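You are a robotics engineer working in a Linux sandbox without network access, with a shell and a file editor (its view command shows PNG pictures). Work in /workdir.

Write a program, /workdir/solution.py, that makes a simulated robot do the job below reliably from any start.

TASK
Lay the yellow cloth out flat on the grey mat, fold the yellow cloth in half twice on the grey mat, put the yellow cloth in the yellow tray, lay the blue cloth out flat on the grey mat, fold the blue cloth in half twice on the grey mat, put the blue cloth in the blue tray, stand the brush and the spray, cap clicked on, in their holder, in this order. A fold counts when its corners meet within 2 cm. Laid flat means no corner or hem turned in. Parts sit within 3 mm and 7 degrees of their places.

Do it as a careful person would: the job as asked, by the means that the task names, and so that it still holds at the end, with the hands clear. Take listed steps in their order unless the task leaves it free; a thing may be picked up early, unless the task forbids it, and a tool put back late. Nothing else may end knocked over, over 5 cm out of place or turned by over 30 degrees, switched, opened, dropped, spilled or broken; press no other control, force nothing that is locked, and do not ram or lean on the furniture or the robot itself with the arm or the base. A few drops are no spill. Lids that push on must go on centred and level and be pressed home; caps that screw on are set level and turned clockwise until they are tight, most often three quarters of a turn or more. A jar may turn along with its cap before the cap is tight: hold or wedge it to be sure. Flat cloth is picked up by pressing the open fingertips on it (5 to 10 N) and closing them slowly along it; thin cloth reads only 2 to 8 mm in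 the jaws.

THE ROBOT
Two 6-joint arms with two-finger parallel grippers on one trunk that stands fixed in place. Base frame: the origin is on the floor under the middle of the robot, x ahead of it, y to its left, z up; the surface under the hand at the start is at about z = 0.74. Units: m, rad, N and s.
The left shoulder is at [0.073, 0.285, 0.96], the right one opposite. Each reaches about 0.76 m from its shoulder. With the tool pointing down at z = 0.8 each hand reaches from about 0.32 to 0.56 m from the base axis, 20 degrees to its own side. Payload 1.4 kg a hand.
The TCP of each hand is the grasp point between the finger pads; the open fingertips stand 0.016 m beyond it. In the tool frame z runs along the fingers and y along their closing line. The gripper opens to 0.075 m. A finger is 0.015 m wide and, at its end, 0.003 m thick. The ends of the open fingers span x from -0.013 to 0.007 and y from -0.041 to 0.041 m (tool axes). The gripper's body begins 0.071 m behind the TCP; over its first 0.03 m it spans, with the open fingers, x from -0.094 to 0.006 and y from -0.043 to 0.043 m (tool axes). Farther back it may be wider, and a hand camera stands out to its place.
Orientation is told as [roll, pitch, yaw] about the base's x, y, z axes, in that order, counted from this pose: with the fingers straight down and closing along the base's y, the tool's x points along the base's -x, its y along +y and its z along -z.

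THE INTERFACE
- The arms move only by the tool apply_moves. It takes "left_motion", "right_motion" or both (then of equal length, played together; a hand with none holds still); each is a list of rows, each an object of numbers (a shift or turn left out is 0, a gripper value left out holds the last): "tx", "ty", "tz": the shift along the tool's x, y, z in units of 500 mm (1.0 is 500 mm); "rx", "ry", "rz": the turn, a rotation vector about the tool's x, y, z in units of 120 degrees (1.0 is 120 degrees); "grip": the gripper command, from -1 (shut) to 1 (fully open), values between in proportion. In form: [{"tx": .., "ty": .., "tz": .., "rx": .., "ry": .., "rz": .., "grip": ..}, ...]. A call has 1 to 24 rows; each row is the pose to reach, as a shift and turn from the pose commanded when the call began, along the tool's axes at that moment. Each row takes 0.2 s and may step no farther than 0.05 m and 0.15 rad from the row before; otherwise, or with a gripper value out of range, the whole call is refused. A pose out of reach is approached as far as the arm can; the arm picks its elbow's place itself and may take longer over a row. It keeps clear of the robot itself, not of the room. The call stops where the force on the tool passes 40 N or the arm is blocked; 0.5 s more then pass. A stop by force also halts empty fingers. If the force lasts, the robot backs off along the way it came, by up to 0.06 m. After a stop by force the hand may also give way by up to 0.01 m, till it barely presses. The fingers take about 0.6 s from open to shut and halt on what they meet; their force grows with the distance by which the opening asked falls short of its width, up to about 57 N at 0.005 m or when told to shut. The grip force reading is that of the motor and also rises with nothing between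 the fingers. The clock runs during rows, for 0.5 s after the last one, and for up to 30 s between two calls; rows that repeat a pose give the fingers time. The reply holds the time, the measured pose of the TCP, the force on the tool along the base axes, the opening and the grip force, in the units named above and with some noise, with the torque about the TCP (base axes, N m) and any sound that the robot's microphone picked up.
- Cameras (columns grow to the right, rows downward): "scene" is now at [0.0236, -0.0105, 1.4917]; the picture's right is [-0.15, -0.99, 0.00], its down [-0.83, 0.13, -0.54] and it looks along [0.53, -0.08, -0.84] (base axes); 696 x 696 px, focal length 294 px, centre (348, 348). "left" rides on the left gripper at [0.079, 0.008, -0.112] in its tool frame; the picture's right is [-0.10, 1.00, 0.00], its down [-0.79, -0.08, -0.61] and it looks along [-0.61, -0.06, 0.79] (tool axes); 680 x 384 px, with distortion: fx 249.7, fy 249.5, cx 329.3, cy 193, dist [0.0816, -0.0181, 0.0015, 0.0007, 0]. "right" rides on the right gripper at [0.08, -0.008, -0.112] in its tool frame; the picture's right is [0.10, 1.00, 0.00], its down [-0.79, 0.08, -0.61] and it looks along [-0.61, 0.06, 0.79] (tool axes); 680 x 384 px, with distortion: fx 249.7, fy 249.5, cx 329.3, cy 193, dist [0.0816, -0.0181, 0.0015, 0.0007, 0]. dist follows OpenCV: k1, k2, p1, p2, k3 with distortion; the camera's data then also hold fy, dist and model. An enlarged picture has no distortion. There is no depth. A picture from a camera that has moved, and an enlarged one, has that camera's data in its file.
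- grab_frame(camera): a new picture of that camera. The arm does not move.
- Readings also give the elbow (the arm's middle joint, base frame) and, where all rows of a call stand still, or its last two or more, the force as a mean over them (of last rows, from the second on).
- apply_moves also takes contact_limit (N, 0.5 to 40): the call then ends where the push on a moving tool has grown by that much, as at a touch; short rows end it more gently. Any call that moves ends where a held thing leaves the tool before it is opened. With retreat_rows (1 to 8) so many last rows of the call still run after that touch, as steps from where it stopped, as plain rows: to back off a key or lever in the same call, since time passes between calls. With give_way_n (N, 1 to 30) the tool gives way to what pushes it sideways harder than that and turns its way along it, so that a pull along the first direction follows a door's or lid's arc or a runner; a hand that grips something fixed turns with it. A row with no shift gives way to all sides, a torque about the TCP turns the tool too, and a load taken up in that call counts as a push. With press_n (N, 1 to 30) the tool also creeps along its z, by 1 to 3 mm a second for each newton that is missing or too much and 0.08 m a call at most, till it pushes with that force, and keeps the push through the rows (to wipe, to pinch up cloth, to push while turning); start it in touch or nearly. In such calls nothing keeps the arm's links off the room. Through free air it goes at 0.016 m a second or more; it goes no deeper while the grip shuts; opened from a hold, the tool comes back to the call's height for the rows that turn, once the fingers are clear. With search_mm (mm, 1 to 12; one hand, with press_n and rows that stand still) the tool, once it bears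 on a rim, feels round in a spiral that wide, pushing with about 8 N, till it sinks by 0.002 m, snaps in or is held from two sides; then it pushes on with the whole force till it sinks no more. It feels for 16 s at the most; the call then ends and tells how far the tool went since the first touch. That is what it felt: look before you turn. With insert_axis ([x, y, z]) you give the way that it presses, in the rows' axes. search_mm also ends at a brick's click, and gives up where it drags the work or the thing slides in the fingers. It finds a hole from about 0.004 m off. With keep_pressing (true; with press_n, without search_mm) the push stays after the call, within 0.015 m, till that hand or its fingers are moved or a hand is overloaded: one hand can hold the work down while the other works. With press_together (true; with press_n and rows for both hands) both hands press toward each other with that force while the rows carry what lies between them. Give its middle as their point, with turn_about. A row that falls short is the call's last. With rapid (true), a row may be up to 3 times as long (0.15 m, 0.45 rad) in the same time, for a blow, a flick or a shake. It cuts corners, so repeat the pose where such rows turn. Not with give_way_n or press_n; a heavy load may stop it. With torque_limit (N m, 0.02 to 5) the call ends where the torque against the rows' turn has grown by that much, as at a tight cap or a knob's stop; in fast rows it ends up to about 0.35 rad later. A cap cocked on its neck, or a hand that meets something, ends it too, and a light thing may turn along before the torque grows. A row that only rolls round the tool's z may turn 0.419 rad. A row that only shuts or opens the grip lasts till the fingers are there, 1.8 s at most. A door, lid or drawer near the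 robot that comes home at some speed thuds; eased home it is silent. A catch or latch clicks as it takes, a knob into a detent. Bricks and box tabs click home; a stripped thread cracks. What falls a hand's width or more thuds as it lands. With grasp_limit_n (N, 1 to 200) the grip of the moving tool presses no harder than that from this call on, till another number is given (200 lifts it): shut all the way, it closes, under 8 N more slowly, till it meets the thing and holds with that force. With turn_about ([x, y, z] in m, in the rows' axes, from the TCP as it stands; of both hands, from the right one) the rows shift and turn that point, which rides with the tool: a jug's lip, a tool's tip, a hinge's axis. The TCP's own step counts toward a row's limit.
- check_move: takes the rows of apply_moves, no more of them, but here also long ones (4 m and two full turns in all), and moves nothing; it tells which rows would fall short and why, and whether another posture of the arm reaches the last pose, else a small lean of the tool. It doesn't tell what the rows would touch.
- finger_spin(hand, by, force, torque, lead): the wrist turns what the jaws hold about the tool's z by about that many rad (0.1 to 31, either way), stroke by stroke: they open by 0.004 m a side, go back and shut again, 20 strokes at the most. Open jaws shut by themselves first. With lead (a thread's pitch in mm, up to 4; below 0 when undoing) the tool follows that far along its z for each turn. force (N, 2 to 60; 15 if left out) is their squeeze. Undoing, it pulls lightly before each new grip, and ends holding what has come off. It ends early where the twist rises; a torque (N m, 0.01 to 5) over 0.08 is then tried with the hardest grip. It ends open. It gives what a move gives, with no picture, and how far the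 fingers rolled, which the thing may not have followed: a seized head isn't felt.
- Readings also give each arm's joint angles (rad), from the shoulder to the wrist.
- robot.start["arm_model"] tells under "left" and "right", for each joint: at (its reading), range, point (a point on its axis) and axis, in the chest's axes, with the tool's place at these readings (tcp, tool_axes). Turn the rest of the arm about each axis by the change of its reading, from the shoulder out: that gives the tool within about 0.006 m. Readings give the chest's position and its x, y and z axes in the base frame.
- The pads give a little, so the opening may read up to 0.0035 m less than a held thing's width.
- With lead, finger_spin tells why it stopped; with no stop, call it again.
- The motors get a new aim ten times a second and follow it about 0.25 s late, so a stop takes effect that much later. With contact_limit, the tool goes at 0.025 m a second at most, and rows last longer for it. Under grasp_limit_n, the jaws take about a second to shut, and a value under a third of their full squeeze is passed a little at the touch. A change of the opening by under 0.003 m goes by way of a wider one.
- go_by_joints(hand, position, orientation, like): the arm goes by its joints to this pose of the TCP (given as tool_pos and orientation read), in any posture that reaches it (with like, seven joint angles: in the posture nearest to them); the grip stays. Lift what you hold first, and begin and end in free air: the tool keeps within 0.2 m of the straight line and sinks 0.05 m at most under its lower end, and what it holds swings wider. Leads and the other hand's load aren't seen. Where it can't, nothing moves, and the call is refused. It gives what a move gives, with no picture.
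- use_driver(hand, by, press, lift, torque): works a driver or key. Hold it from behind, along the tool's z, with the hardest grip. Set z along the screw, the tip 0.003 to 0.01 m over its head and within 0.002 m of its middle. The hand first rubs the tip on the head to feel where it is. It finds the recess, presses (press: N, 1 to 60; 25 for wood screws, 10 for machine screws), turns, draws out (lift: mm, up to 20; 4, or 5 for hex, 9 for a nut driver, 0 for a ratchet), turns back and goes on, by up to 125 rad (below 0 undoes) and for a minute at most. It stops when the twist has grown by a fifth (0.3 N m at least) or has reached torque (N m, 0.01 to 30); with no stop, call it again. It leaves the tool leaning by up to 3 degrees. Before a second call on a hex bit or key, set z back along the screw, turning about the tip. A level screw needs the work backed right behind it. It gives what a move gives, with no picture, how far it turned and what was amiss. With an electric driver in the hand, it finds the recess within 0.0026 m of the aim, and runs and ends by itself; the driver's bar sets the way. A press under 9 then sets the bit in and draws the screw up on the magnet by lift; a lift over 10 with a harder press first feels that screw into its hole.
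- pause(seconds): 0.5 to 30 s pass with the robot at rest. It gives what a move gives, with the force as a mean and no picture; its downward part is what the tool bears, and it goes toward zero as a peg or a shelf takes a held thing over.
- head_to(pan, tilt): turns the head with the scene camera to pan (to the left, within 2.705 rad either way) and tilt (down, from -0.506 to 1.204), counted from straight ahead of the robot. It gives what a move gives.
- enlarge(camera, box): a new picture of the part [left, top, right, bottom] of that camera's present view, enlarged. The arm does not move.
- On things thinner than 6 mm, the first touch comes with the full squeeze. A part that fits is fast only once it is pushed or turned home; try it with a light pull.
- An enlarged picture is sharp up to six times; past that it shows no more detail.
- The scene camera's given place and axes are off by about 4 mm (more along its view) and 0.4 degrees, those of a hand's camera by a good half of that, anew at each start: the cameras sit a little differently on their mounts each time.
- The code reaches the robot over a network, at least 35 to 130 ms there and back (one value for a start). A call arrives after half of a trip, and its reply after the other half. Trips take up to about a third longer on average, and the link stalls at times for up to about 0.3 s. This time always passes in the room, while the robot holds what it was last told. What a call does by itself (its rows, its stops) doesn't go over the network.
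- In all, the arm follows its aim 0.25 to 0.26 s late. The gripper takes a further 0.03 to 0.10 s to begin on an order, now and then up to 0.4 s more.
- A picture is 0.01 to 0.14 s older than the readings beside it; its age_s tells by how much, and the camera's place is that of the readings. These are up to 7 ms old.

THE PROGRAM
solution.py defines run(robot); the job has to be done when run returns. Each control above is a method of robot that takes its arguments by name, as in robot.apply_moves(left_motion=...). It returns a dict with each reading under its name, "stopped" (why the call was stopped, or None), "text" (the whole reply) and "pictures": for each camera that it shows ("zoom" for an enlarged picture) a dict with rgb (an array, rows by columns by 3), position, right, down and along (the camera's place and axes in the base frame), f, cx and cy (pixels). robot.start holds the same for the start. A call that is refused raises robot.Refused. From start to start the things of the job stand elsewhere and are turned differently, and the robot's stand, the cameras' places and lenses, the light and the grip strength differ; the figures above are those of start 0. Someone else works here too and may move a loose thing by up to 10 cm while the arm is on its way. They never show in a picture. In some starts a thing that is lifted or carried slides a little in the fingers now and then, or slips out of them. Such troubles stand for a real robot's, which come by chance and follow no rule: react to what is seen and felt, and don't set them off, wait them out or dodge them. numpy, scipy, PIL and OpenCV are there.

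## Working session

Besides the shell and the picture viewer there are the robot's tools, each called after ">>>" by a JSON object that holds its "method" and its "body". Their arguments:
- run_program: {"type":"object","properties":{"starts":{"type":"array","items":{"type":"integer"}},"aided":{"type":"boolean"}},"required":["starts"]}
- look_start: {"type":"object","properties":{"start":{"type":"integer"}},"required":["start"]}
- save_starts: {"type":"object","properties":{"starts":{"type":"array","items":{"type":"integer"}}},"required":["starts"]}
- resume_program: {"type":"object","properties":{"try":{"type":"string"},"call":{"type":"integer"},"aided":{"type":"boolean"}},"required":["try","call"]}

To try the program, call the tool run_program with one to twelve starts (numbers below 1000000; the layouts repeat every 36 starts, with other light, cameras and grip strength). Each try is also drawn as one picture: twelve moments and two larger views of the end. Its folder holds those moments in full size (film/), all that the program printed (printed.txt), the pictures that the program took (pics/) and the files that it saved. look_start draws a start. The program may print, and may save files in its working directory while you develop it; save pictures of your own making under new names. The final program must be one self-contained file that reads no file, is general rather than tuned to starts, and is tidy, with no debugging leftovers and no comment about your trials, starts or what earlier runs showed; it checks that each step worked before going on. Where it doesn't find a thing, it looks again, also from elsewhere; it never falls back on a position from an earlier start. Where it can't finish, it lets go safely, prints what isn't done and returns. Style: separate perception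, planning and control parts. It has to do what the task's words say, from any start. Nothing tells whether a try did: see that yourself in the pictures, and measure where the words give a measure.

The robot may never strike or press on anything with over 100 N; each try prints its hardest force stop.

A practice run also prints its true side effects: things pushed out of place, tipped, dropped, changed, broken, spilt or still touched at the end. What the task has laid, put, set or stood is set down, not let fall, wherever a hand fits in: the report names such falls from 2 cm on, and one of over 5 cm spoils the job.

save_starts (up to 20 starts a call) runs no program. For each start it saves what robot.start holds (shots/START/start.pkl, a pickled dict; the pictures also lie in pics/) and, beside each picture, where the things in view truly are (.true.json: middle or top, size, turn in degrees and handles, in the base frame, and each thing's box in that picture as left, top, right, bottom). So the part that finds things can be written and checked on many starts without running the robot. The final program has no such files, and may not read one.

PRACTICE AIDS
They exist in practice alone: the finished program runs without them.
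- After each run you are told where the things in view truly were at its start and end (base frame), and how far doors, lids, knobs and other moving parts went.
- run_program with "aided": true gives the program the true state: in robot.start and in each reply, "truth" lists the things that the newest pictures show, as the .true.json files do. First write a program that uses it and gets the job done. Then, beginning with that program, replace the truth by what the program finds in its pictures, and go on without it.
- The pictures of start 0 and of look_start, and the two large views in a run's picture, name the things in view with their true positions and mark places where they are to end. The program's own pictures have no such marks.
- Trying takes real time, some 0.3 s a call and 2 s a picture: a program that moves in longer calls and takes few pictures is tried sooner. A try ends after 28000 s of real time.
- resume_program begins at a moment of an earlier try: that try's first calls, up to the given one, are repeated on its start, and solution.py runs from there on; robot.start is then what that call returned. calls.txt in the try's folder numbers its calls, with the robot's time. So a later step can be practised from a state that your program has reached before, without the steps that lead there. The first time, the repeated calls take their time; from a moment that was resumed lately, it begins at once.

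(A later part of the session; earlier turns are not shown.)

```bash
cd /workdir && cat src/75_itemhand.py src/85_itemjob.py
```

```text
# ----------------------------------------------------------------------------
# Control: taking and setting down round things
# ----------------------------------------------------------------------------

class ItemHand(Hands):
    """Works with one hand, and takes the last millimetres from that hand's camera."""

    NUDGES = 0.0014 * np.array([0, 0, 1, -1, 0, 2, -2, 1, -1, 0])  # along the camera's view, in which it is the least sure
    HOVER, RUN_UP = 0.004, 0.014

    def pose(self):
        return self.motion.pose(ITEM_HAND)

    def move(self, *poses, **options):
        return self.motion.move({ITEM_HAND: poses}, **options)

    def settle(self, pose, reach):
        self.motion.settle({ITEM_HAND: pose}, reach=reach, turn=0.01, tries=2)

    def grips(self, kind):
        return abs(self.motion.width(ITEM_HAND) - 2 * kind.radius) < 0.006

    def sight(self, body, reach=0.015):
        """The thing as the hand's camera sees it near where it is thought to be, or None; and the picture."""
        view = self.cameras.close_up(ITEM_HAND, body.box(0.01))
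        level = body.foot[2] - TABLE if body.stands else 0.0
        seen = find_body(view, body.kind, level=level, lying=not body.stands, near=(body.middle, reach), least=0.45)
        if seen and seen.axis @ body.axis < 0:
            seen = Body(seen.kind, 2 * seen.middle - seen.foot, -seen.axis)
        SIGHT(self, view, body, seen)  #DEV
        return seen, view

    def take(self, body, plan):
        """Grasp the thing. Returns it in the tool's axes, or None with the hand drawn back."""
        opening = 2 * body.kind.radius + JAW_PLAY
        seen = self.approach({ITEM_HAND: plan.before}, {ITEM_HAND: opening}) and (body if plan.blind else self.sight(body)[0])
        if not seen:
            return None
        shift = seen.middle - body.middle
        if not self.move(plan.before.moved(shift), plan.grasp.moved(shift), speed=0.1):
            seen = seen if plan.blind else self.sight(seen, 0.006)[0] or seen
            self.settle(plan.grasp.moved(seen.middle - body.middle), 0.0015)
            held = in_hand(seen, self.pose())
            self.motion.grip({ITEM_HAND: 2 * body.kind.radius + 0.005})
            self.motion.grip({ITEM_HAND: 0.0}, grasp_limit_n=FREE_GRIP)
            DBG(' took', body.kind.name, (held.foot * 1e3).round(1), held.axis.round(3), STATE(self.motion))
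            if self.grips(body.kind):
                return Body(body.kind, held.foot * [1, 0, 1], unit(held.axis * [1, 0, 1]))
            self.motion.grip({ITEM_HAND: opening})
        self.move(plan.before.moved(shift), speed=0.1)
        return None

    def look_at_held(self, held):
        """The held thing where the camera sees its foot now."""
        body = carried(held, self.pose())
        view = self.cameras.close_up(ITEM_HAND, body.box(0.01))
        foot = fit_ring(view, own_mask(view, body), body.foot, held.kind.radius)
        SIGHT(self, view, body, None if foot is None else replace(body, foot=foot), 'held')  #DEV
        return held if foot is None else in_hand(replace(body, foot=foot), self.pose())

    def lower(self, held, end, rim):
        """Come down to just over the rim, again and again till the foot is true to this pose, and go on down to it."""
        goal, aim = carried(held, end).foot, np.zeros(3)
        hover = end.moved((TABLE + rim + self.HOVER - goal[2]) * UP)
        for _ in range(4):
            self.move(hover.moved(aim + self.RUN_UP * UP), hover.moved(aim), speed=0.05)
            miss = goal - carried(held, self.pose()).foot
            DBG('  hover', (miss * 1e3).round(1), STATE(self.motion))
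            if norm(miss[:2]) < 0.0007 or self.pose().p[2] > hover.p[2] + 0.005:
                break
            aim += miss * [0.9, 0.9, 0]
        self.move(self.pose().moved((miss[2] - 0.002) * UP), speed=0.03, leads={ITEM_HAND: self.motion.lead(ITEM_HAND)})
        DBG('  down', ((goal - carried(held, self.pose()).foot) * 1e3).round(1), STATE(self.motion), TRUTH(self, carried(held, self.pose())))

    def set_in(self, held, plan, find_place):
        """Whether the held thing has been lowered onto its seat; where it catches, it is lifted and aimed anew."""
        seat, above = plan.seat, plan.way[-1]
        if not seat.is_narrow:
            self.move(placing(held, seat.foot - 0.002 * UP, above.R), speed=0.04)
            return self.grips(held.kind)
        for nudge in self.NUDGES:
            if not self.grips(held.kind):
                return False
            held, place = self.look_at_held(held), find_place()
            if place is None:
                return False
            end = placing(held, at(place + nudge * unit(above.R[:2, 0]), seat.floor), above.R)
            self.lower(held, end, seat.rim)
            AFTER_DOWN(self, held, find_place)  #DEV
            if self.pose().p[2] - end.p[2] < 0.55 * (seat.rim - seat.floor):
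                return self.grips(held.kind)
            self.move(self.pose().moved((seat.entry - seat.rim) * UP / 2), end.moved((seat.entry - seat.floor) * UP), speed=0.06)
        return False

    def click(self, force):
        """Press straight down, harder if need be, till it is heard to snap home."""
        arm, start, pose = self.motion.arms[ITEM_HAND], self.motion.command[ITEM_HAND], self.pose()
        for push in (force, 1.5 * force):
            self.motion.play({ITEM_HAND: [(start.led(arm.give(pose, -share * push * UP)), 0.0) for share in (0.4, 0.7, 1.0, 1.0, 0.5, 0.1)]})
            DBG('  pushed', push, ((self.pose().p - pose.p) * 1e3).round(1), STATE(self.motion))
            if re.search("heard:.*(snap|click)", self.motion.reply["text"]):
                return True
        return False

    def release(self, kind, after):
        """Take the load off the thing, open, and draw the fingers clear."""
        self.motion.play({ITEM_HAND: [(self.motion.reading(ITEM_HAND), 0.0)]})
        now = self.pose()
        self.motion.grip({ITEM_HAND: 2 * kind.radius + JAW_PLAY}, 2)
        DBG('  released', ((self.pose().p - now.p) * 1e3).round(1), STATE(self.motion))
        self.move(now.moved(after), speed=0.1)

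    def transfer(self, body, plan, find_place=None):
        """Take the thing to its seat, or else back to where it was. Returns whether it is home."""
        held, home, rise = self.take(body, plan), False, 0.0
        if held:
            start = self.pose()
            self.move(*plan.way, speed=0.15)
            DBG(' carried', STATE(self.motion))
            if self.grips(body.kind) and self.set_in(held, plan, find_place):
                home = not plan.seat.force or self.click(plan.seat.force)
                self.release(body.kind, plan.after)
            elif self.grips(body.kind):
                self.move(*plan.way[::-1], start.moved(0.01 * UP), speed=0.15)
                self.move(start.moved(-0.002 * UP), speed=0.04)
                self.release(body.kind, plan.before.p - plan.grasp.p)
            else:
                self.motion.grip({ITEM_HAND: 2 * body.kind.radius + JAW_PLAY})
                rise = 0.07
        self.park([ITEM_HAND], rise)
        return home

# ----------------------------------------------------------------------------
# The job: brush, cap and spray
# ----------------------------------------------------------------------------

class ItemJob:
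    """Stands the brush and the capped spray in their holder."""

    ATTEMPTS = 6

    def __init__(self, motion, cameras, room):
        self.cameras, self.room, self.hand = cameras, room, ItemHand(motion, cameras, room)
        self.holder, self.bodies, self.view = None, {}, None
        self.misses = Counter()  # how often in a row a thing has not been got home
        self.clicked = False

    def locate(self, view, kind):
        """The thing in its socket or on the spray, or else standing or lying on the table; or None."""
        if self.holder and kind in SOCKETS and stands_in(view, kind, socket_place(self.holder, kind)):
            return Body(kind, socket_seat(self.holder, kind).foot, UP)
        hidden, guesses = np.zeros(view.rgb.shape[:2], np.uint8), [(False, 0.8), (True, 0.8), (False, 0.55), (True, 0.6)]
        if kind is CAP:
            worn = SPRAY in self.bodies and cap_on(view, self.bodies[SPRAY])
            if worn:
                return worn
            for body in self.bodies.values():
                hidden |= hull_mask(view, body.box(0.0))
            guesses = [(False, 0.75), (True, 0.8)]
        if self.misses[kind] % 3 == 2:
            guesses.insert(0, (True, 0.75))
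        return next(filter(None, (find_body(view, kind, hidden, lying=lying, least=least) for lying, least in guesses)), None)

    def note(self, view):
        """Enter the holder and the things that this picture shows, unless they are known already."""
        self.holder = self.holder or find_holder(view)
        for kind in (BRUSH, SPRAY, CAP):
            body = kind not in self.bodies and self.locate(view, kind)
            if body:
                self.bodies[kind] = body

    def look(self):
        """Find what the scene camera shows, and keep the arms clear of it from now on."""
        self.view = self.cameras.scene(self.room.mat.place([[-0.22, -0.1], [0.22, -0.1], [-0.22, -0.64], [0.2, -0.64]]))
        self.bodies = {}
        self.note(self.view)
        self.enter()
        SAVE('items', self.view)
        DBG('look', {k.name: TRUTH(self.hand, b) for k, b in self.bodies.items()}, NOW(self.hand.motion))

    def enter(self):
        things = {kind.name: body.balls() for kind, body in self.bodies.items()}
        things["clutter"] = clutter_balls(self.view, self.room.mat, self.bodies.values())
        things["holder"] = holder_balls(self.holder) if self.holder else []
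        for name in (BRUSH.name, SPRAY.name, CAP.name, "clutter", "holder"):
            self.room.things.pop(name, None)
        self.room.things.update({name: balls for name, balls in things.items() if len(balls)})

    def find(self, *kinds):
        """Look for these things and the holder: from the head, then with the arm aside, then from the hand."""
        self.look()
        for x, y, yaw in ((-0.12, -0.12, 0.5), (-0.1, -0.3, -0.6), (-0.12, -0.48, 0.2)):
            if self.holder and all(kind in self.bodies for kind in kinds):
                break
            point = np.maximum(at(self.room.mat.place([x, y]), 0.26), [0.3, -1.0, 0.0])
            hold = reachable_hold(self.room, ITEM_HAND, point, yaw)
            if hold and self.hand.approach({ITEM_HAND: hold.pose()}, {ITEM_HAND: FULL_OPENING}):
                self.note(self.cameras.scene(self.room.mat.place([0.0, -0.37]), 0.3))
                self.note(self.cameras.whole(ITEM_HAND))
                self.enter()
            self.hand.park([ITEM_HAND])
        missing = [kind.name for kind in kinds if kind not in self.bodies] + ["holder"] * (not self.holder)
        if missing:
            raise Failed("not found: " + ", ".join(missing))
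        return [self.bodies[kind] for kind in kinds]

    def socket_seen(self, kind):
        corners = self.holder.place(SQUARE * (HOLDER_HALF + 0.01))
        view = self.cameras.close_up(ITEM_HAND, [at(corner) for corner in corners])
        holder = find_holder(view, self.holder)
        SAVE('holder', view)
        DBG('  holder', holder and (((holder.middle - self.holder.middle) * 1e3).round(1), round(np.degrees(holder.yaw), 1)))
        return socket_place(holder or self.holder, kind)

    def collar_seen(self):
        spray, view = self.hand.sight(self.bodies[SPRAY])
        DBG('  collar', spray and ((collar_place(view, spray) - spray.foot[:2]) * 1e3).round(1))
        return spray and collar_place(view, spray)

    def make_room(self, body):
        """Set the thing aside, or else the nearest other one that is not home."""
        free = [other for other in self.bodies.values() if other.foot[2] < TABLE + 0.001 or not other.stands]
        for other in sorted(free, key=lambda other: (self.misses[other.kind], norm(other.foot - body.foot))):
            plan = plan_setting_aside(self.room, other, self.bodies.values())
            if plan:
                DBG(' aside', other.kind.name, plan.seat.foot, plan.blind)
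                self.hand.transfer(other, plan)
                return
        raise Failed(f"the hand has no way to the {body.kind.name}")

    def bring(self, body, seat, find_place):
        """Take the thing to its seat, or make room for that. Returns whether it is home."""
        plan = plan_transfer(self.room, body, seat)
        home = bool(plan) and self.hand.transfer(body, plan, find_place)
        if not plan:
            self.make_room(body)
        self.misses[body.kind] = 0 if home else self.misses[body.kind] + 1
        return home

    def stand_in_holder(self, kind):
        for attempts_left in range(self.ATTEMPTS, -1, -1):
            body, = self.find(kind)
            if body.stands and norm(body.foot[:2] - socket_place(self.holder, kind)) < 0.003:
                return
            if attempts_left:
                self.bring(body, socket_seat(self.holder, kind), lambda: self.socket_seen(kind))
        raise Failed(f"the {kind.name} does not stand in the holder")

    def put_cap_on(self):
        for attempts_left in range(self.ATTEMPTS, -1, -1):
            spray, cap = self.find(SPRAY, CAP)
            if self.clicked and norm(cap.foot - spray.foot) < COLLAR_TOP + 0.001 and cap.foot[2] > spray.foot[2] + 0.05:
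                return
            if attempts_left and spray.stands:
                self.clicked = self.bring(cap, cap_seat(spray), self.collar_seen)
            elif attempts_left:
                self.make_room(spray)
        raise Failed("the cap is not clicked on the spray")
```

```bash
cd /workdir && cat src/80_clothjob.py
```

```text
# ----------------------------------------------------------------------------
# The job: one cloth
# ----------------------------------------------------------------------------

LOOSE, FLAT, HALVED, QUARTERED, STOWED = range(5)


class ClothJob:
    """Lays one cloth flat, folds it twice and puts it into its tray, looking at it after every action."""

    ACTIONS = 60
    STATES = ("is not laid flat", "is not folded", "is folded only once", "is not in its tray")
    GOOD_HEM, POOR_HEM = 0.4, -0.6
    BLUNT, TIP = 0.009, 0.025  # the most that is missing of a corner that arches, and of one whose tip alone is turned in
    MOST_TURNS = 3

    def __init__(self, motion, cameras, room, colour, side):
        self.cameras, self.room, self.colour, self.side, self.trays = cameras, room, colour, side, room.trays
        self.hands = ClothHands(motion, cameras, room, colour, self.undisturbed)
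        self.overview = self.tray = self.cloth = self.quad = None
        self.empty = None  # a picture of the tray from before the cloth was put into it
        self.state = LOOSE
        self.spine = self.crease = None  # the directions in which the first and the second fold lie
        self.held = np.zeros(2)  # the direction of the edge last held, the longer the less it is worth holding again
        self.layings = []  # the ways in which the cloth has been laid down since it was last spread
        self.tried = Counter()  # remedies since it was last laid down
        self.fresh, self.drawn_corners = True, []
        self.free_hem = None  # the direction of the hem to hang it by, when it has been turned over or folded badly
        self.turns, self.smoothings = 0, 0  # how often it has been turned over, and hung from lying spread since
        self.last = "heap"  #DEV

    def survey(self):
        return self.cameras.scene(self.room.mat.place([[-0.22, -0.2 * self.side], [0.26, 0.45 * self.side]]))

    def find_tray(self):
        self.overview = self.survey()
        if not (self.tray and tray_is_at(self.overview, self.colour, self.tray)):
            self.tray = find_tray(self.overview, self.colour) or self.cameras.glance(lambda view: find_tray(view, self.colour))
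            if not self.tray:
                raise Failed(f"the {self.colour} tray was not found")
            self.room.things[self.colour + " tray"] = rim_balls(self.tray)
            self.trays[self.colour], self.empty = self.tray, None
            DBG(' TRAY', self.colour, self.room.mat.offset(self.tray.middle).round(3), np.degrees(self.tray.yaw).round())

    def tray_view(self):
        return self.cameras.scene(self.tray.middle, TRAY_HALF + 0.02)

    def look(self):
        self.find_tray()
        cloth = find_cloth(self.overview, self.colour, self.tray)
        if cloth is None and self.state != QUARTERED:
            cloth = self.cameras.glance(lambda view: find_cloth(view, self.colour, self.tray))
        if cloth:
            cloth = find_cloth(self.cameras.scene(cloth.outline[::10], 0.02, 0.02), self.colour, self.tray) or cloth
        elif self.empty:
            cloth = find_stowed_cloth(self.empty, self.tray_view(), self.colour)
        self.cloth, self.quad = cloth, cloth and Quad(cloth)
        SEEN(self, self.last)  #DEV

    def undisturbed(self):
        now = self.survey()
        if has_moved(self.overview, now, self.colour): DBG(' DISTURBED'); SAVE('before', self.overview); SAVE('moved', now)  #DEV
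        return not has_moved(self.overview, now, self.colour)

    def assess(self):
        """How far the job has got: a step on from before, as far as before, or back at the start."""
        cloth, quad, half = self.cloth, self.quad, CLOTH_SIDE / 2
        if self.state == QUARTERED and (cloth is None or is_stowed(cloth, self.tray)):
            return STOWED
        if cloth is None:
            raise Failed(f"the {self.colour} cloth was not found")
        if self.state >= HALVED and self.crease is not None and is_folded(quad, self.crease, half, half):
            return QUARTERED
        if self.state >= FLAT and self.spine is not None and is_folded(quad, self.spine, CLOTH_SIDE, half):
            return HALVED
        return FLAT if self.is_flat() and overhang(self.room.mat, cloth.outline) < 0.002 else LOOSE

    def corner_key(self, k):
        return tuple(self.quad.corners[k] > self.quad.middle)

    def bad_corners(self):
        """The corners that may be turned in, the worst first. One that stays a little blunt when wiped only arches."""
        gaps, blunt = self.quad.corner_gaps, self.BLUNT * (1 if self.turns < self.MOST_TURNS else 2)
        return [k for k in np.argsort(-gaps) if not self.cloth.tip(self.quad.corners[k])
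                and not (gaps[k] < blunt and self.tried[plan_corner_wipe, self.corner_key(k)])]

    def is_flat(self):
        return has_full_size(self.cloth, self.quad) and not self.bad_corners()

    def remedy(self, key, most, planner, action, *arguments):
        """Plan and do something that leaves the cloth lying, at most so many times. Returns whether it was tried."""
        plan = self.tried[planner, key] < most and self.room.plan(planner, self.cloth, self.quad, *arguments)
        if plan:
            self.last = planner.__name__[5:]  #DEV
            self.tried[planner, key] += 1
            action(plan)
        return bool(plan)

    def shift(self):
        return self.remedy(None, 4, plan_shift, self.hands.slide)

    def stretch(self):
        """Draw a pleat out, as long as that makes the cloth larger."""
        return self.remedy(round(self.cloth.area / 0.002), 1, plan_stretch, self.hands.slide)

    def mend_corner(self, k):
        """Pull a rumpled corner out, or wipe a tip open that is turned up; pull too where there is no way to wipe."""
        key = self.corner_key(k)
        pull, wipe = (key, 1, plan_corner_pull, self.hands.slide, k), (key, 1, plan_corner_wipe, self.hands.wipe, k)
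        if self.quad.corner_gaps[k] > self.TIP and self.remedy(*pull) or self.remedy(*wipe):
            return True
        self.tried[plan_corner_wipe, key] += 1
        return self.tried[plan_corner_wipe, key] == 1 and self.remedy(*pull)

    def mend_corners(self, corners):
        return any(map(self.mend_corner, corners))

    def turn_over(self):
        """Lay the cloth on its other face, where a tip that is turned under can be wiped. Returns whether that is due."""
        bad = self.bad_corners()
        if not bad or self.tried["missed"] > 1 or self.smoothings < 2 and self.quad.corner_gaps[bad[0]] > self.TIP:
            return False
        plans = (plan_hang(self.room, self.cloth, self.quad.hem((bad[0] + k) % 4, self.cloth), True) for k in (1, 2))
        _, plan = min(filter(None, plans), key=lambda option: option[0], default=(None, None))
        if plan and self.lay(plan, "turn"):
            self.free_hem, self.turns, self.smoothings = -plan.onward, self.turns + 1, 0
        return bool(plan)

    def lay(self, plan, how, held=(0.0, 0.0)):
        """Whether the hands have hung the cloth and laid it down by this plan."""
        done = self.hands.hang(plan)
        if done:
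            self.laid(how, held)
        else:
            self.tried["missed"] += 1
        return done

    def laid(self, how, held=(0.0, 0.0)):
        self.last = how  #DEV
        self.fresh, self.free_hem = False, None
        self.layings.append(how)
        self.held = np.asarray(held)
        self.tried.clear()

    def hang(self, least, hems=None):
        """Hang the cloth by its likeliest hem, rather another than the last times. Returns whether one is good enough."""
        def repeats(hem):
            return max(0.0, norm(self.held) + 2 * self.held @ left_of(unit(hem.ends[0] - hem.ends[1]))) / 3

        best = None
        hems = hems or self.cloth.hems() + [self.quad.hem(k, self.cloth) for k in range(4) if self.cloth.area > SPREAD_AREA]
        for score, hem in sorted(((hem.score - 0.6 * repeats(hem), hem) for hem in hems), key=lambda pair: -pair[0])[:6]:
            if score < least or self.tried["missed"] > 2 or best and -3 * score > best[0]:
                break
            cost, plan = plan_hang(self.room, self.cloth, hem) or (np.inf, None)
            DBG(' hem', hem.ends.round(3).tolist(), round(score, 2), round(cost, 2), plan and (plan.onward[0], plan.ramp))
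            if plan and (best is None or cost - 3 * score < best[0]):
                best = cost - 3 * score, plan, hem
        if best:
            _, plan, hem = best
            if not self.lay(plan, "hang", plan.onward * (min(repeats(hem), 1.0) + 1)):
                self.held = 2 * left_of(unit(hem.ends[0] - hem.ends[1]))
        return bool(best)

    def unhook(self):
        """Lift the cloth off a tray that it lies on, so that it does not tow that along. Returns whether it had to."""
        trays = [tray for tray in self.trays.values() if contact(self.cloth, tray) is not None]
        plan = trays and self.layings[-1:] != ["unhook"] and plan_unhook(self.room, self.cloth, trays[0])
        if plan:
            self.layings.append("unhook")
            self.last = "unhook"  #DEV
            DBG(' unhook', [p.place.round(3) for p in plan.pinches.values()], plan.onward.round(2))
            self.hands.drag(plan, 0.1)
        return bool(plan)

    def span(self):
        """Hang the cloth by two tips that lie far apart. Returns whether there was a way to."""
        pairs = [(norm(a.place - b.place) + 0.04 * (a.square + b.square), (a.place, b.place))
                 for a, b in itertools.combinations(self.cloth.corners, 2) if norm(a.place - b.place) > 0.17]
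        plans = (plan_span(self.room, self.cloth, tips) for _, tips in sorted(pairs, key=lambda pair: -pair[0])[:4])
        plan = next(filter(None, plans), None)
        if plan:
            self.laid("span")
            self.hands.span(plan)
        return bool(plan)

    def drag(self, height):
        """Draw the cloth onto the mat by a corner. Returns whether there was a way to."""
        things = [balls[0, :2] for name, balls in self.room.things.items() if name in (BRUSH.name, SPRAY.name, CAP.name)]
        plan = plan_opening_drag(self.room, self.cloth, things, height, self.drawn_corners[-2:])
        if plan:
            (hand, pinch), = plan.pinches.items()
            DBG(' drag', height, hand, pinch.place.round(3), plan.way[-1][hand].tip.round(3), len(plan.way))
            if self.hands.drag(plan):
                self.laid("drag")
                self.drawn_corners += [pinch.place, plan.way[-1][hand].tip[:2]]
            else:
                self.drawn_corners.append(pinch.place)
        return bool(plan)

    def smooth(self):
        """Do the next thing for a cloth that lies spread. Returns whether there is any."""
        self.layings.clear()
        beyond = overhang(self.room.mat, self.cloth.outline)
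        astray = beyond > 0.03 or beyond > 0.002 and abs(skew_of(self.quad, self.room.mat)) > 0.3
        return (astray and (self.rehang(self.GOOD_HEM) or self.shift())
                or self.quad.lengths.min() < 0.243 and self.stretch()
                or self.quad.lengths.min() < 0.232 and self.smoothings < 3 and self.rehang(self.POOR_HEM)
                or self.mend_corners(self.bad_corners())
                or beyond >= 0.002 and self.is_flat() and self.shift()
                or self.turn_over()
                or self.rehang(self.POOR_HEM))

    def rehang(self, least):
        hung = self.hang(least)
        self.smoothings += hung
        return hung

    def untangle(self):
        """Do the next thing for a cloth that lies in a heap or in several layers. Returns whether there is any."""
        wide = self.cloth.area > SPREAD_AREA
        if not wide and (self.unhook() or (self.fresh or norm(self.cloth.middle - self.room.mat.middle) > 0.17) and self.drag(DRAG_HEIGHT)):
            return True
        hangs = len(list(itertools.takewhile("hang".__eq__, reversed(self.layings))))
        others = [how for how in self.layings if how != "hang"]
        return (self.hang(self.POOR_HEM + 0.5 * hangs - 2.0 * wide - 0.4 * (self.layings[-1:] == ["span"]))
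                or others[-1:] != ["span"] and self.span()
                or self.drag(LIFT_HEIGHT) or self.drag(DRAG_HEIGHT) or self.span() or self.hang(-np.inf))

    def unfold(self):
        """Hang a cloth that has been turned over, or folded badly once, by its free hem. Returns whether it has one."""
        if self.free_hem is None:
            return False
        k = self.quad.facing(self.free_hem)
        return (self.layings[-1:] == ["turn"] and self.mend_corners([j for j in self.bad_corners() if (j - k) % 4 < 2])
                or self.hang(-np.inf, [self.quad.hem(k, self.cloth)]))

    def flatten(self):
        if not (self.unfold() or is_spread(self.cloth, self.quad) and self.smooth() or self.untangle()):
            raise Failed(f"the hands have no way to the {self.colour} cloth")
        self.spine = self.crease = None

    def halve(self):
        plan = self.room.plan(plan_first_fold, self.cloth, self.quad, self.side)
        if not plan:
            return self.flatten()
        DBG(' fold1', np.degrees(heading(plan.onward)).round(), {h: (p.place.round(3).tolist(), round(float(p.lean), 1)) for h, p in plan.pinches.items()})
        if self.hands.fold(plan, doubled=False):
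            self.laid("fold", 3 * plan.onward)
            self.last = "fold1"  #DEV
            self.spine, self.free_hem = plan.onward, -plan.onward

    def quarter(self):
        k = self.quad.facing(self.spine)
        spine, hem = self.quad.midpoints[[k, k - 2]]
        plan = self.room.plan(plan_second_fold, spine, hem, self.tray)
        if not plan:
            return self.flatten()
        DBG(' fold2', np.degrees(heading(plan.onward)).round(), 'spine', spine.round(3), {h: (p.place.round(3).tolist(), round(float(p.lean), 1)) for h, p in plan.pinches.items()})
        if self.hands.fold(plan, doubled=True):
            self.laid("fold", 3 * plan.onward)
            self.last = "fold2"  #DEV
            self.spine, self.crease = left_of(plan.onward) * np.sign(spine[1] - hem[1]), plan.onward

    def stow(self):
        k = int(np.argmax(self.quad.corners @ (self.spine + self.crease)))
        inward = self.quad.inward(k)
        corner = self.cloth.outline[(self.cloth.outline @ inward).argmin()]
        plan = self.room.plan(plan_stow, corner, inward, self.tray)
        if not plan:
            return self.flatten()
        self.last = "stowed"  #DEV
        self.empty = self.tray_view()
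        SAVE('empty', self.empty)
        self.hands.drag(plan, 0.1, 0.003)

    def do(self):
        for _ in range(self.ACTIONS):
            self.look()
            self.state = self.assess()
            DBG('STATE', self.state)
            if self.state == STOWED:
                return
            DEV_HOOK(self)  #DEV
            (self.flatten, self.halve, self.quarter, self.stow)[self.state]()
        raise Failed(f"the {self.colour} cloth {self.STATES[self.state]}")
```

```bash
cd /workdir && sed -n 50,171p runs/049_start21/log.txt | cut -c1-220
```

```text
look {'brush': 'err[1.2, -0.3, -1.0] tilt0', 'spray': 'err[0.7, -1.1, -1.0] tilt0', 'cap': 'err[0.7, -1.1, -3.5] tilt0'} [#111 t=121.1 real=268]
SEEN yellow heap d037 A=285 len [198, 124, 197, 175] cgap [22, 12, 16, 24] hgap 32 tips [0.0, 0.0, 0.0, 0.0] over 229 [#113 t=121.1 real=272]
STATE 0
 drag 0.055 left [0.326 0.347] [ 0.511 -0.011  0.752] 4
 landed 7.0 l [0.325 0.347] z=0.5 tilt=-0.1 w=42.1 g=0 F=[ 3. -1. 10.] t=127.5 #117 miss [[-1.0, 0.4]]
 closed l [0.324 0.347] z=0.7 tilt=-0.5 w=0.0 g=6 F=[ 0.  0. 10.] t=130.2 #118
 landed 11.0 l [0.324 0.347] z=0.2 tilt=0.1 w=41.7 g=0 F=[-0.  0. 12.] t=136.7 #123 miss [[-1.6, 0.1]]
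 closed l [0.323 0.354] z=0.4 tilt=1.9 w=2.1 g=27 F=[ 2.  1. 13.] t=139.2 #124
 squeezed l [0.323 0.354] z=0.5 tilt=1.9 w=1.6 g=56 F=[-0.  1. 12.] t=140.5 #125
 carried l [ 0.511 -0.01 ] z=13.9 tilt=-14.9 w=1.6 g=56 F=[-4.  3.  2.] t=144.7 #126
SEEN yellow drag d039 A=488 len [270, 276, 136, 249] cgap [17, 31, 4, 1] hgap 16 tips [0.0, 0.0, 0.6, 0.9] over 2 [#131 t=150.1 real=348]
STATE 0
 hem [[0.391, 0.281], [0.299, 0.073]] 0.33 0.15 (np.float64(-1.0), 1.0)
 landed 7.0 l [0.42  0.258] z=0.7 tilt=0.3 w=49.6 g=0 F=[-0.  1. 10.] | r [0.333 0.068] z=1.2 tilt=-0.1 w=49.8 g=0 F=[-1. -3.  6.] t=159.3 #137 miss [[1.4, -1.4], [-0.5, -0.8]]
 closed l [0.421 0.258] z=0.7 tilt=0.2 w=2.4 g=7 F=[-2.  1.  8.] | r [0.331 0.069] z=1.4 tilt=0.2 w=1.8 g=56 F=[-1.  0.  6.] t=166.5 #138
 squeezed l [0.421 0.258] z=0.8 tilt=0.2 w=1.6 g=56 F=[-1.  0.  9.] | r [0.331 0.069] z=1.3 tilt=0.2 w=1.8 g=56 F=[-0.  0.  6.] t=167.3 #139
 carried l [0.639 0.207] z=224.6 tilt=31.6 w=1.6 g=56 F=[-9.  1. -1.] | r [ 0.637 -0.016] z=226.1 tilt=-36.3 w=1.7 g=56 F=[-2.  1.  1.] t=170.5 #140
 gap 0.221 0.232
 carried l [0.437 0.206] z=57.5 tilt=0.1 w=1.6 g=56 F=[ 7. -2. -2.] | r [ 0.436 -0.013] z=59.6 tilt=-0.2 w=1.5 g=56 F=[-8. -5.  0.] t=173.8 #141
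 carried l [0.37  0.206] z=26.0 tilt=0.1 w=1.6 g=56 F=[ 7. -1. -2.] | r [ 0.369 -0.013] z=25.7 tilt=-0.1 w=1.5 g=56 F=[ 8.  5. -3.] t=175.1 #142
 pressed l [0.388 0.206] z=1.3 tilt=0.3 w=1.6 g=56 F=[ 3. -2.  5.] | r [ 0.387 -0.011] z=2.0 tilt=-0.0 w=1.5 g=56 F=[3. 3. 7.] t=178.3 #145
 spread l [0.356 0.207] z=2.2 tilt=3.3 w=49.7 g=0 F=[ 5. -1.  6.] | r [ 0.35  -0.013] z=1.8 tilt=-2.1 w=50.3 g=0 F=[5. 2. 6.] t=181.1 #146 [21, 14]
SEEN yellow hang d041 A=638 len [256, 248, 253, 256] cgap [14, 10, 2, 0] hgap 3 tips [0.0, 0.1, 0.4, 1.0] over -11 [#150 t=185.6 real=425]
STATE 0
 landed 4.0 l [ 0.347 -0.009] z=2.4 tilt=-5.2 w=0.2 g=16 F=[ 2. -0.  3.] t=193.5 #156 miss [[0.4, -1.1]]
 wiped l [ 0.327 -0.027] z=4.5 tilt=-4.5 w=50.0 g=1 F=[-2.  3.  4.] t=195.6 #157 [array([ 0.328, -0.025])]
SEEN yellow corner_wipe d043 A=638 len [256, 249, 252, 255] cgap [13, 11, 2, 0] hgap 3 tips [0.0, 0.1, 0.4, 1.0] over -11 [#161 t=199.8 real=450]
STATE 0
 landed 4.0 r [ 0.532 -0.014] z=1.6 tilt=-5.4 w=0.0 g=43 F=[-6. -4.  7.] t=206.3 #165 miss [[0.5, 0.4]]
 wiped r [ 0.55  -0.029] z=3.6 tilt=-4.9 w=49.7 g=0 F=[-7. -3.  6.] t=208.5 #166 [array([ 0.549, -0.033])]
SEEN yellow corner_wipe d045 A=633 len [252, 249, 253, 255] cgap [13, 8, 3, 1] hgap 3 tips [0.0, 0.2, 0.5, 1.0] over -11 [#170 t=213.1 real=474]
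STATE 0
 landed 7.0 l [0.531 0.188] z=2.5 tilt=-0.3 w=50.0 g=0 F=[-4.  2.  7.] | r [ 0.52  -0.036] z=1.1 tilt=0.2 w=49.6 g=0 F=[-1. -0.  9.] t=222.1 #176 miss [[-2.2, -0.2], [-1.7, -0.1]]
 closed l [0.533 0.189] z=2.1 tilt=0.4 w=2.3 g=8 F=[-2.  1.  5.] | r [ 0.524 -0.033] z=1.0 tilt=-0.3 w=2.2 g=9 F=[-1. -1. 10.] t=225.2 #177
 squeezed l [0.533 0.189] z=1.8 tilt=0.4 w=1.7 g=56 F=[-2.  1.  6.] | r [ 0.524 -0.034] z=1.0 tilt=-0.3 w=1.9 g=56 F=[-1. -0. 10.] t=226.4 #178
 carried l [0.638 0.216] z=225.4 tilt=31.6 w=1.7 g=56 F=[-12.   2.  -5.] | r [ 0.638 -0.023] z=226.5 tilt=-36.4 w=1.9 g=56 F=[-9. -3. -1.] t=229.3 #179
 gap 0.236 0.232
 carried l [0.36  0.215] z=10.4 tilt=0.1 w=1.7 g=56 F=[ 6. -1. -3.] | r [ 0.365 -0.019] z=15.9 tilt=-0.9 w=1.9 g=56 F=[ 6.  4. -1.] t=232.8 #180
SEEN yellow turn d047 A=559 len [217, 257, 220, 254] cgap [1, 9, 1, 0] hgap 2 tips [1.0, 0.0, 1.0, 1.0] over -21 [#186 t=239.3 real=532]
STATE 0
 landed 4.0 r [ 0.509 -0.005] z=1.9 tilt=-5.2 w=0.0 g=0 F=[-3. -2.  4.] t=247.2 #192 miss [[-4.3, -2.6]]
 wiped r [ 0.527 -0.023] z=4.2 tilt=-4.9 w=50.5 g=0 F=[-4. -2.  4.] t=249.4 #193 [array([ 0.529, -0.022])]
SEEN yellow corner_wipe d049 A=558 len [217, 255, 221, 254] cgap [1, 3, 1, 0] hgap 2 tips [1.0, 0.6, 1.0, 0.9] over -23 [#197 t=254.0 real=558]
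STATE 0
 hem [[0.543, -0.035], [0.565, 0.215]] -0.06 0.21 (np.float64(1.0), 1.0)
 landed 7.0 l [0.533 0.208] z=1.3 tilt=0.5 w=49.6 g=0 F=[-7.  1. 10.] | r [ 0.51  -0.024] z=1.3 tilt=-0.0 w=50.2 g=0 F=[7. 3. 9.] t=262.9 #203 miss [[2.1, -0.8], [0.0, -0.4]]
 closed l [0.532 0.208] z=1.4 tilt=0.3 w=2.6 g=6 F=[ 3. -0.  9.] | r [ 0.509 -0.021] z=1.1 tilt=0.2 w=1.7 g=56 F=[ 3.  1. 10.] t=265.5 #204
 squeezed l [0.532 0.208] z=1.2 tilt=0.2 w=1.5 g=56 F=[-6.  1.  9.] | r [ 0.509 -0.021] z=1.1 tilt=0.2 w=1.7 g=56 F=[ 3.  1. 10.] t=266.3 #205
 carried l [0.211 0.217] z=225.5 tilt=0.1 w=1.5 g=56 F=[ 5. -0.  3.] | r [ 0.211 -0.025] z=225.3 tilt=0.2 w=1.7 g=56 F=[3. 2. 3.] t=269.8 #206
 gap 0.236 0.232
 carried l [0.417 0.214] z=60.4 tilt=-0.2 w=1.5 g=56 F=[-6.  1.  1.] | r [ 0.416 -0.022] z=59.5 tilt=0.1 w=1.7 g=56 F=[-5. -3.  0.] t=273.0 #207
 carried l [0.483 0.214] z=28.1 tilt=0.2 w=1.5 g=56 F=[-10.   1.   1.] | r [ 0.482 -0.022] z=28.8 tilt=-0.3 w=1.7 g=56 F=[-8. -4.  1.] t=274.4 #208
 pressed l [0.468 0.214] z=1.4 tilt=-0.2 w=1.5 g=56 F=[-0. -0.  5.] | r [ 0.469 -0.02 ] z=1.5 tilt=0.6 w=1.7 g=55 F=[-0. -0.  8.] t=279.2 #213
 spread l [0.523 0.214] z=3.0 tilt=-1.9 w=49.8 g=0 F=[-6. -0.  5.] | r [ 0.517 -0.022] z=2.8 tilt=2.3 w=50.1 g=0 F=[3. 3. 7.] t=282.0 #214 [-6, 1]
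SEEN yellow hang d051 A=628 len [256, 241, 254, 257] cgap [3, 4, 8, 2] hgap 11 tips [0.9, 0.8, 0.9, 1.0] over 14 [#218 t=287.0 real=648]
STATE 0
 landed 4.0 l [ 0.561 -0.026] z=5.1 tilt=0.2 w=0.0 g=10 F=[1. 0. 3.] | r [ 0.371 -0.061] z=0.8 tilt=-0.2 w=0.1 g=43 F=[-3. -3.  7.] t=295.9 #224 miss [[-0.3, 0.1], [-1.1, -1.1]]
 slid l [ 0.584 -0.02 ] z=4.3 tilt=0.6 w=0.0 g=10 F=[-8.  2.  6.] | r [ 0.371 -0.061] z=0.9 tilt=-0.3 w=0.1 g=43 F=[-1. -1.  7.] t=297.7 #225 [[22.0, 6.0], [-1.0, -1.0]] [[14.0, 3.0], [0.0, 0.0]]
SEEN yellow stretch d053 A=637 len [254, 253, 250, 253] cgap [3, 5, 6, 1] hgap 3 tips [0.9, 0.8, 0.8, 1.0] over 14 [#230 t=303.8 real=684]
STATE 0
 hem [[0.557, 0.224], [0.311, 0.174]] 1.31 4.51 (np.float64(-1.0), 1.0)
 hem [[0.311, 0.174], [0.367, -0.076]] 1.25 0.07 (np.float64(-1.0), 1.0)
 landed 7.0 l [0.344 0.173] z=0.6 tilt=-0.3 w=50.4 g=0 F=[ 1. -1. 11.] | r [ 0.395 -0.059] z=0.1 tilt=0.5 w=50.3 g=0 F=[-6. -3.  9.] t=318.3 #234 miss [[-1.8, 1.3], [-1.7, -1.0]]
 closed l [0.344 0.173] z=0.7 tilt=-0.2 w=3.4 g=9 F=[ 2. -0. 10.] | r [ 0.396 -0.06 ] z=0.5 tilt=0.3 w=2.5 g=6 F=[ 2.  1. 10.] t=320.9 #235
 squeezed l [0.344 0.173] z=0.7 tilt=-0.3 w=1.7 g=56 F=[ 2. -1. 10.] | r [ 0.396 -0.059] z=0.3 tilt=0.3 w=1.5 g=56 F=[ 0.  0. 10.] t=322.2 #236
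 carried l [0.638 0.212] z=226.6 tilt=31.6 w=1.7 g=56 F=[ 1. -2.  0.] | r [ 0.637 -0.02 ] z=224.3 tilt=-36.2 w=1.5 g=56 F=[3. 2. 1.] t=325.6 #237
 gap 0.23 0.232
 carried l [0.433 0.211] z=56.7 tilt=-0.3 w=2.0 g=56 F=[ 5.  0. -1.] | r [ 0.436 -0.017] z=61.6 tilt=-0.3 w=1.5 g=55 F=[-10.  -7.   0.] t=328.6 #238
 carried l [0.37  0.212] z=25.8 tilt=0.1 w=2.0 g=56 F=[ 5.  0. -2.] | r [ 0.369 -0.018] z=24.0 tilt=0.0 w=1.5 g=56 F=[ 5.  4. -2.] t=330.0 #239
 pressed l [0.387 0.21 ] z=1.9 tilt=-0.2 w=1.8 g=56 F=[ 4. -1.  5.] | r [ 0.382 -0.02 ] z=1.0 tilt=0.3 w=1.5 g=56 F=[-5. -4.  7.] t=333.9 #243
 spread l [0.355 0.212] z=2.0 tilt=2.7 w=50.4 g=0 F=[5. 1. 6.] | r [ 0.353 -0.019] z=1.9 tilt=-2.4 w=49.9 g=0 F=[5. 1. 8.] t=336.7 #244 [20, 18]
SEEN yellow hang d055 A=627 len [256, 252, 257, 241] cgap [3, 3, 4, 2] hgap 3 tips [0.9, 0.9, 0.9, 1.0] over -32 [#248 t=341.2 real=840]
STATE 1
 fold1 60.0 {'left': ([0.425, 0.216], 0.2), 'right': ([0.434, -0.012], 0.2)}
 landed 7.0 l [0.424 0.216] z=0.8 tilt=-0.2 w=41.6 g=0 F=[-4.  1. 10.] | r [ 0.432 -0.012] z=0.5 tilt=0.2 w=42.4 g=0 F=[-1. -1. 10.] t=349.1 #253 miss [[-0.6, -0.2], [-1.6, -0.4]]
 closed l [0.43  0.215] z=1.1 tilt=0.8 w=2.3 g=10 F=[ 0.  0. 10.] | r [ 0.433 -0.011] z=0.5 tilt=0.1 w=2.2 g=14 F=[-3. -3. 10.] t=351.7 #254
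 squeezed l [0.43  0.215] z=1.1 tilt=0.7 w=1.6 g=56 F=[-2.  1. 10.] | r [ 0.433 -0.011] z=0.5 tilt=0.1 w=2.1 g=56 F=[-2. -1. 10.] t=352.5 #255
 carried l [0.344 0.16 ] z=8.8 tilt=-0.1 w=1.6 g=56 F=[-1. -0.  2.] | r [0.541 0.045] z=10.6 tilt=-19.5 w=2.1 g=56 F=[-11.  -7.   1.] t=361.6 #257
 carried l [0.342 0.165] z=10.0 tilt=-0.0 w=17.7 g=0 F=[-0. -1. -1.] | r [0.546 0.049] z=16.4 tilt=-20.0 w=17.9 g=0 F=[-7. -4.  2.] t=364.0 #259
 carried l [0.356 0.186] z=13.1 tilt=0.0 w=17.7 g=0 F=[-4.  0.  1.] | r [0.557 0.069] z=14.1 tilt=-24.8 w=17.9 g=0 F=[5. 2. 1.] t=365.9 #261
SEEN yellow fold1 d057 A=328 len [264, 127, 257, 126] cgap [2, 4, 2, 4] hgap 1 tips [1.0, 0.9, 0.8, 0.4] over -11 [#265 t=371.1 real=938]
STATE 2
 fold2 -0.0 spine [0.455 0.12 ] {'left': ([0.449, 0.107], 0.6), 'right': ([0.407, 0.027], 0.6)}
 landed 23.0 l [0.448 0.111] z=-0.6 tilt=-0.3 w=55.7 g=0 F=[ 3. -0. 22.] | r [0.401 0.02 ] z=-7.6 tilt=0.5 w=56.1 g=0 F=[-4. -3. 29.] t=379.6 #271 miss [[-1.0, 3.8], [-6.1, -6.4]]
 closed l [0.446 0.11 ] z=-0.4 tilt=-0.4 w=4.3 g=15 F=[ 2.  0. 21.] | r [0.405 0.028] z=-7.9 tilt=0.7 w=4.3 g=16 F=[-2. -3. 26.] t=382.2 #272
 squeezed l [0.445 0.11 ] z=-0.2 tilt=-0.5 w=2.0 g=53 F=[ 1.  1. 22.] | r [0.405 0.028] z=-8.2 tilt=0.7 w=2.3 g=52 F=[-3. -3. 26.] t=383.5 #273
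 flaps left [111. 107.] [0.4455, 0.1098] -2.047
 flaps right [83. 87.] [0.4046, 0.0281] 1.094
 carried l [0.467 0.199] z=10.2 tilt=0.5 w=2.0 g=53 F=[-5. -2.  2.] | r [0.466 0.112] z=12.1 tilt=-0.5 w=2.2 g=51 F=[-9. -6.  3.] t=392.9 #279
 carried l [0.469 0.203] z=11.2 tilt=-0.2 w=17.9 g=0 F=[-2. -0. -1.] | r [0.47  0.111] z=12.0 tilt=-0.1 w=18.3 g=0 F=[-8. -6.  1.] t=396.3 #284
 carried l [0.502 0.203] z=13.2 tilt=0.2 w=17.9 g=0 F=[-3. -0.  0.] | r [0.503 0.111] z=15.9 tilt=-4.6 w=18.3 g=0 F=[-10.  -7.   2.] t=397.6 #285
SEEN yellow fold2 d063 A=172 len [148, 122, 127, 136] cgap [10, 5, 2, 14] hgap 10 tips [0.6, 0.8, 0.5, 0.0] over -58 [#289 t=402.9 real=1081]
STATE 0
 landed 7.0 l [0.387 0.191] z=1.6 tilt=0.1 w=49.7 g=0 F=[-1.  2. 13.] | r [0.475 0.108] z=2.7 tilt=0.7 w=50.1 g=0 F=[4. 4. 8.] t=412.0 #295 miss [[0.8, 0.5], [-1.3, -2.2]]
 closed l [0.386 0.185] z=1.9 tilt=-1.1 w=2.5 g=56 F=[-2.  1. 11.] | r [0.473 0.11 ] z=2.8 tilt=0.6 w=2.0 g=56 F=[-1. -1.  6.] t=414.6 #296
 carried l [0.251 0.155] z=208.9 tilt=13.2 w=2.5 g=56 F=[-2.  3. -5.] | r [0.252 0.039] z=208.3 tilt=12.6 w=2.0 g=56 F=[3. 3. 2.] t=418.1 #297
 carried l [0.254 0.163] z=209.2 tilt=13.7 w=2.5 g=56 F=[-1. -2. -2.] | r [0.252 0.034] z=210.9 tilt=11.6 w=2.0 g=56 F=[ 0.  2. -3.] t=419.1 #298
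 gap 0.129 0.12
 carried l [0.488 0.16 ] z=12.1 tilt=0.5 w=2.5 g=56 F=[-9. -1.  2.] | r [0.486 0.037] z=13.8 tilt=15.8 w=2.0 g=56 F=[-10.  -4.   2.] t=422.7 #299
SEEN yellow span d065 A=165 len [163, 123, 104, 149] cgap [38, 13, 0, 2] hgap 27 tips [0.0, 0.0, 0.9, 0.5] over -43 [#305 t=429.1 real=1222]
STATE 0
 drag 0.27 left [0.431 0.133] [0.391 0.229 0.752] 6
 landed 7.0 l [0.431 0.134] z=2.2 tilt=0.2 w=42.4 g=0 F=[-4.  2. 11.] t=435.3 #309 miss [[-0.4, 0.6]]
 closed l [0.437 0.131] z=2.5 tilt=-1.2 w=2.1 g=30 F=[ 2. -0. 10.] t=438.1 #310
 squeezed l [0.437 0.131] z=2.5 tilt=-1.2 w=1.9 g=56 F=[ 2. -0. 10.] t=439.4 #311
 carried l [0.39  0.228] z=12.6 tilt=-0.5 w=1.7 g=56 F=[ 4. -2.  0.] t=445.9 #313
SEEN yellow drag d067 A=177 len [143, 172, 140, 107] cgap [6, 17, 23, 5] hgap 18 tips [0.0, 0.0, 0.0, 0.9] over -21 [#318 t=450.5 real=1306]
STATE 0
 landed 7.0 l [0.389 0.231] z=1.6 tilt=-0.2 w=49.6 g=0 F=[-3. -1.  8.] | r [0.308 0.113] z=0.2 tilt=-0.5 w=50.0 g=0 F=[-3. -5. 10.] t=458.5 #322 miss [[-1.2, 0.5], [-0.9, -2.1]]
 closed l [0.379 0.231] z=1.7 tilt=-2.4 w=2.4 g=11 F=[-1. -0. 10.] | r [0.313 0.112] z=0.6 tilt=-1.6 w=3.0 g=13 F=[ 0.  1. 11.] t=462.1 #323
 squeezed l [0.379 0.231] z=1.7 tilt=-2.4 w=1.9 g=56 F=[-4.  0. 10.] | r [0.312 0.112] z=0.7 tilt=-1.6 w=2.4 g=56 F=[-0. -2.  9.] t=462.9 #324
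 carried l [0.252 0.167] z=208.2 tilt=6.1 w=1.9 g=56 F=[5. 0. 2.] | r [0.253 0.025] z=206.9 tilt=-7.8 w=2.4 g=56 F=[3. 4. 2.] t=465.9 #325
 carried l [0.251 0.178] z=207.7 tilt=-6.5 w=1.9 g=56 F=[-5. -1. -3.] | r [0.253 0.016] z=208.5 tilt=-0.2 w=2.4 g=56 F=[-3. -2. -2.] t=467.0 #326
 carried l [0.252 0.192] z=207.7 tilt=-4.4 w=1.9 g=56 F=[-3.  2. -2.] | r [0.252 0.   ] z=207.9 tilt=0.1 w=2.4 g=56 F=[-4. -7. -2.] t=467.8 #327
 carried l [0.252 0.204] z=207.3 tilt=-3.4 w=1.9 g=56 F=[ 0. -0.  0.] | r [ 0.252 -0.011] z=207.9 tilt=0.1 w=2.4 g=56 F=[-2. -3. -3.] t=468.8 #328
 carried l [0.252 0.215] z=208.1 tilt=-0.2 w=1.9 g=56 F=[-3.  2. -2.] | r [ 0.252 -0.021] z=209.2 tilt=-0.1 w=2.4 g=56 F=[-3. -6. -3.] t=469.8 #329
 carried l [0.254 0.223] z=209.5 tilt=0.1 w=1.9 g=56 F=[ 1. -4.  2.] | r [ 0.255 -0.026] z=207.3 tilt=-0.6 w=2.4 g=56 F=[2. 7. 2.] t=470.7 #330
 gap 0.249 0.141
 carried l [0.487 0.218] z=13.5 tilt=0.3 w=1.9 g=56 F=[-9. -0.  1.] | r [ 0.487 -0.024] z=13.3 tilt=-5.1 w=2.4 g=56 F=[-1.  1.  1.] t=473.9 #331
SEEN yellow span d069 A=306 len [235, 226, 235, 226] cgap [14, 53, 133, 4] hgap 94 tips [0.7, 0.0, 0.0, 0.6] over -11 [#337 t=480.1 real=1418]
STATE 0
FAILED time
```

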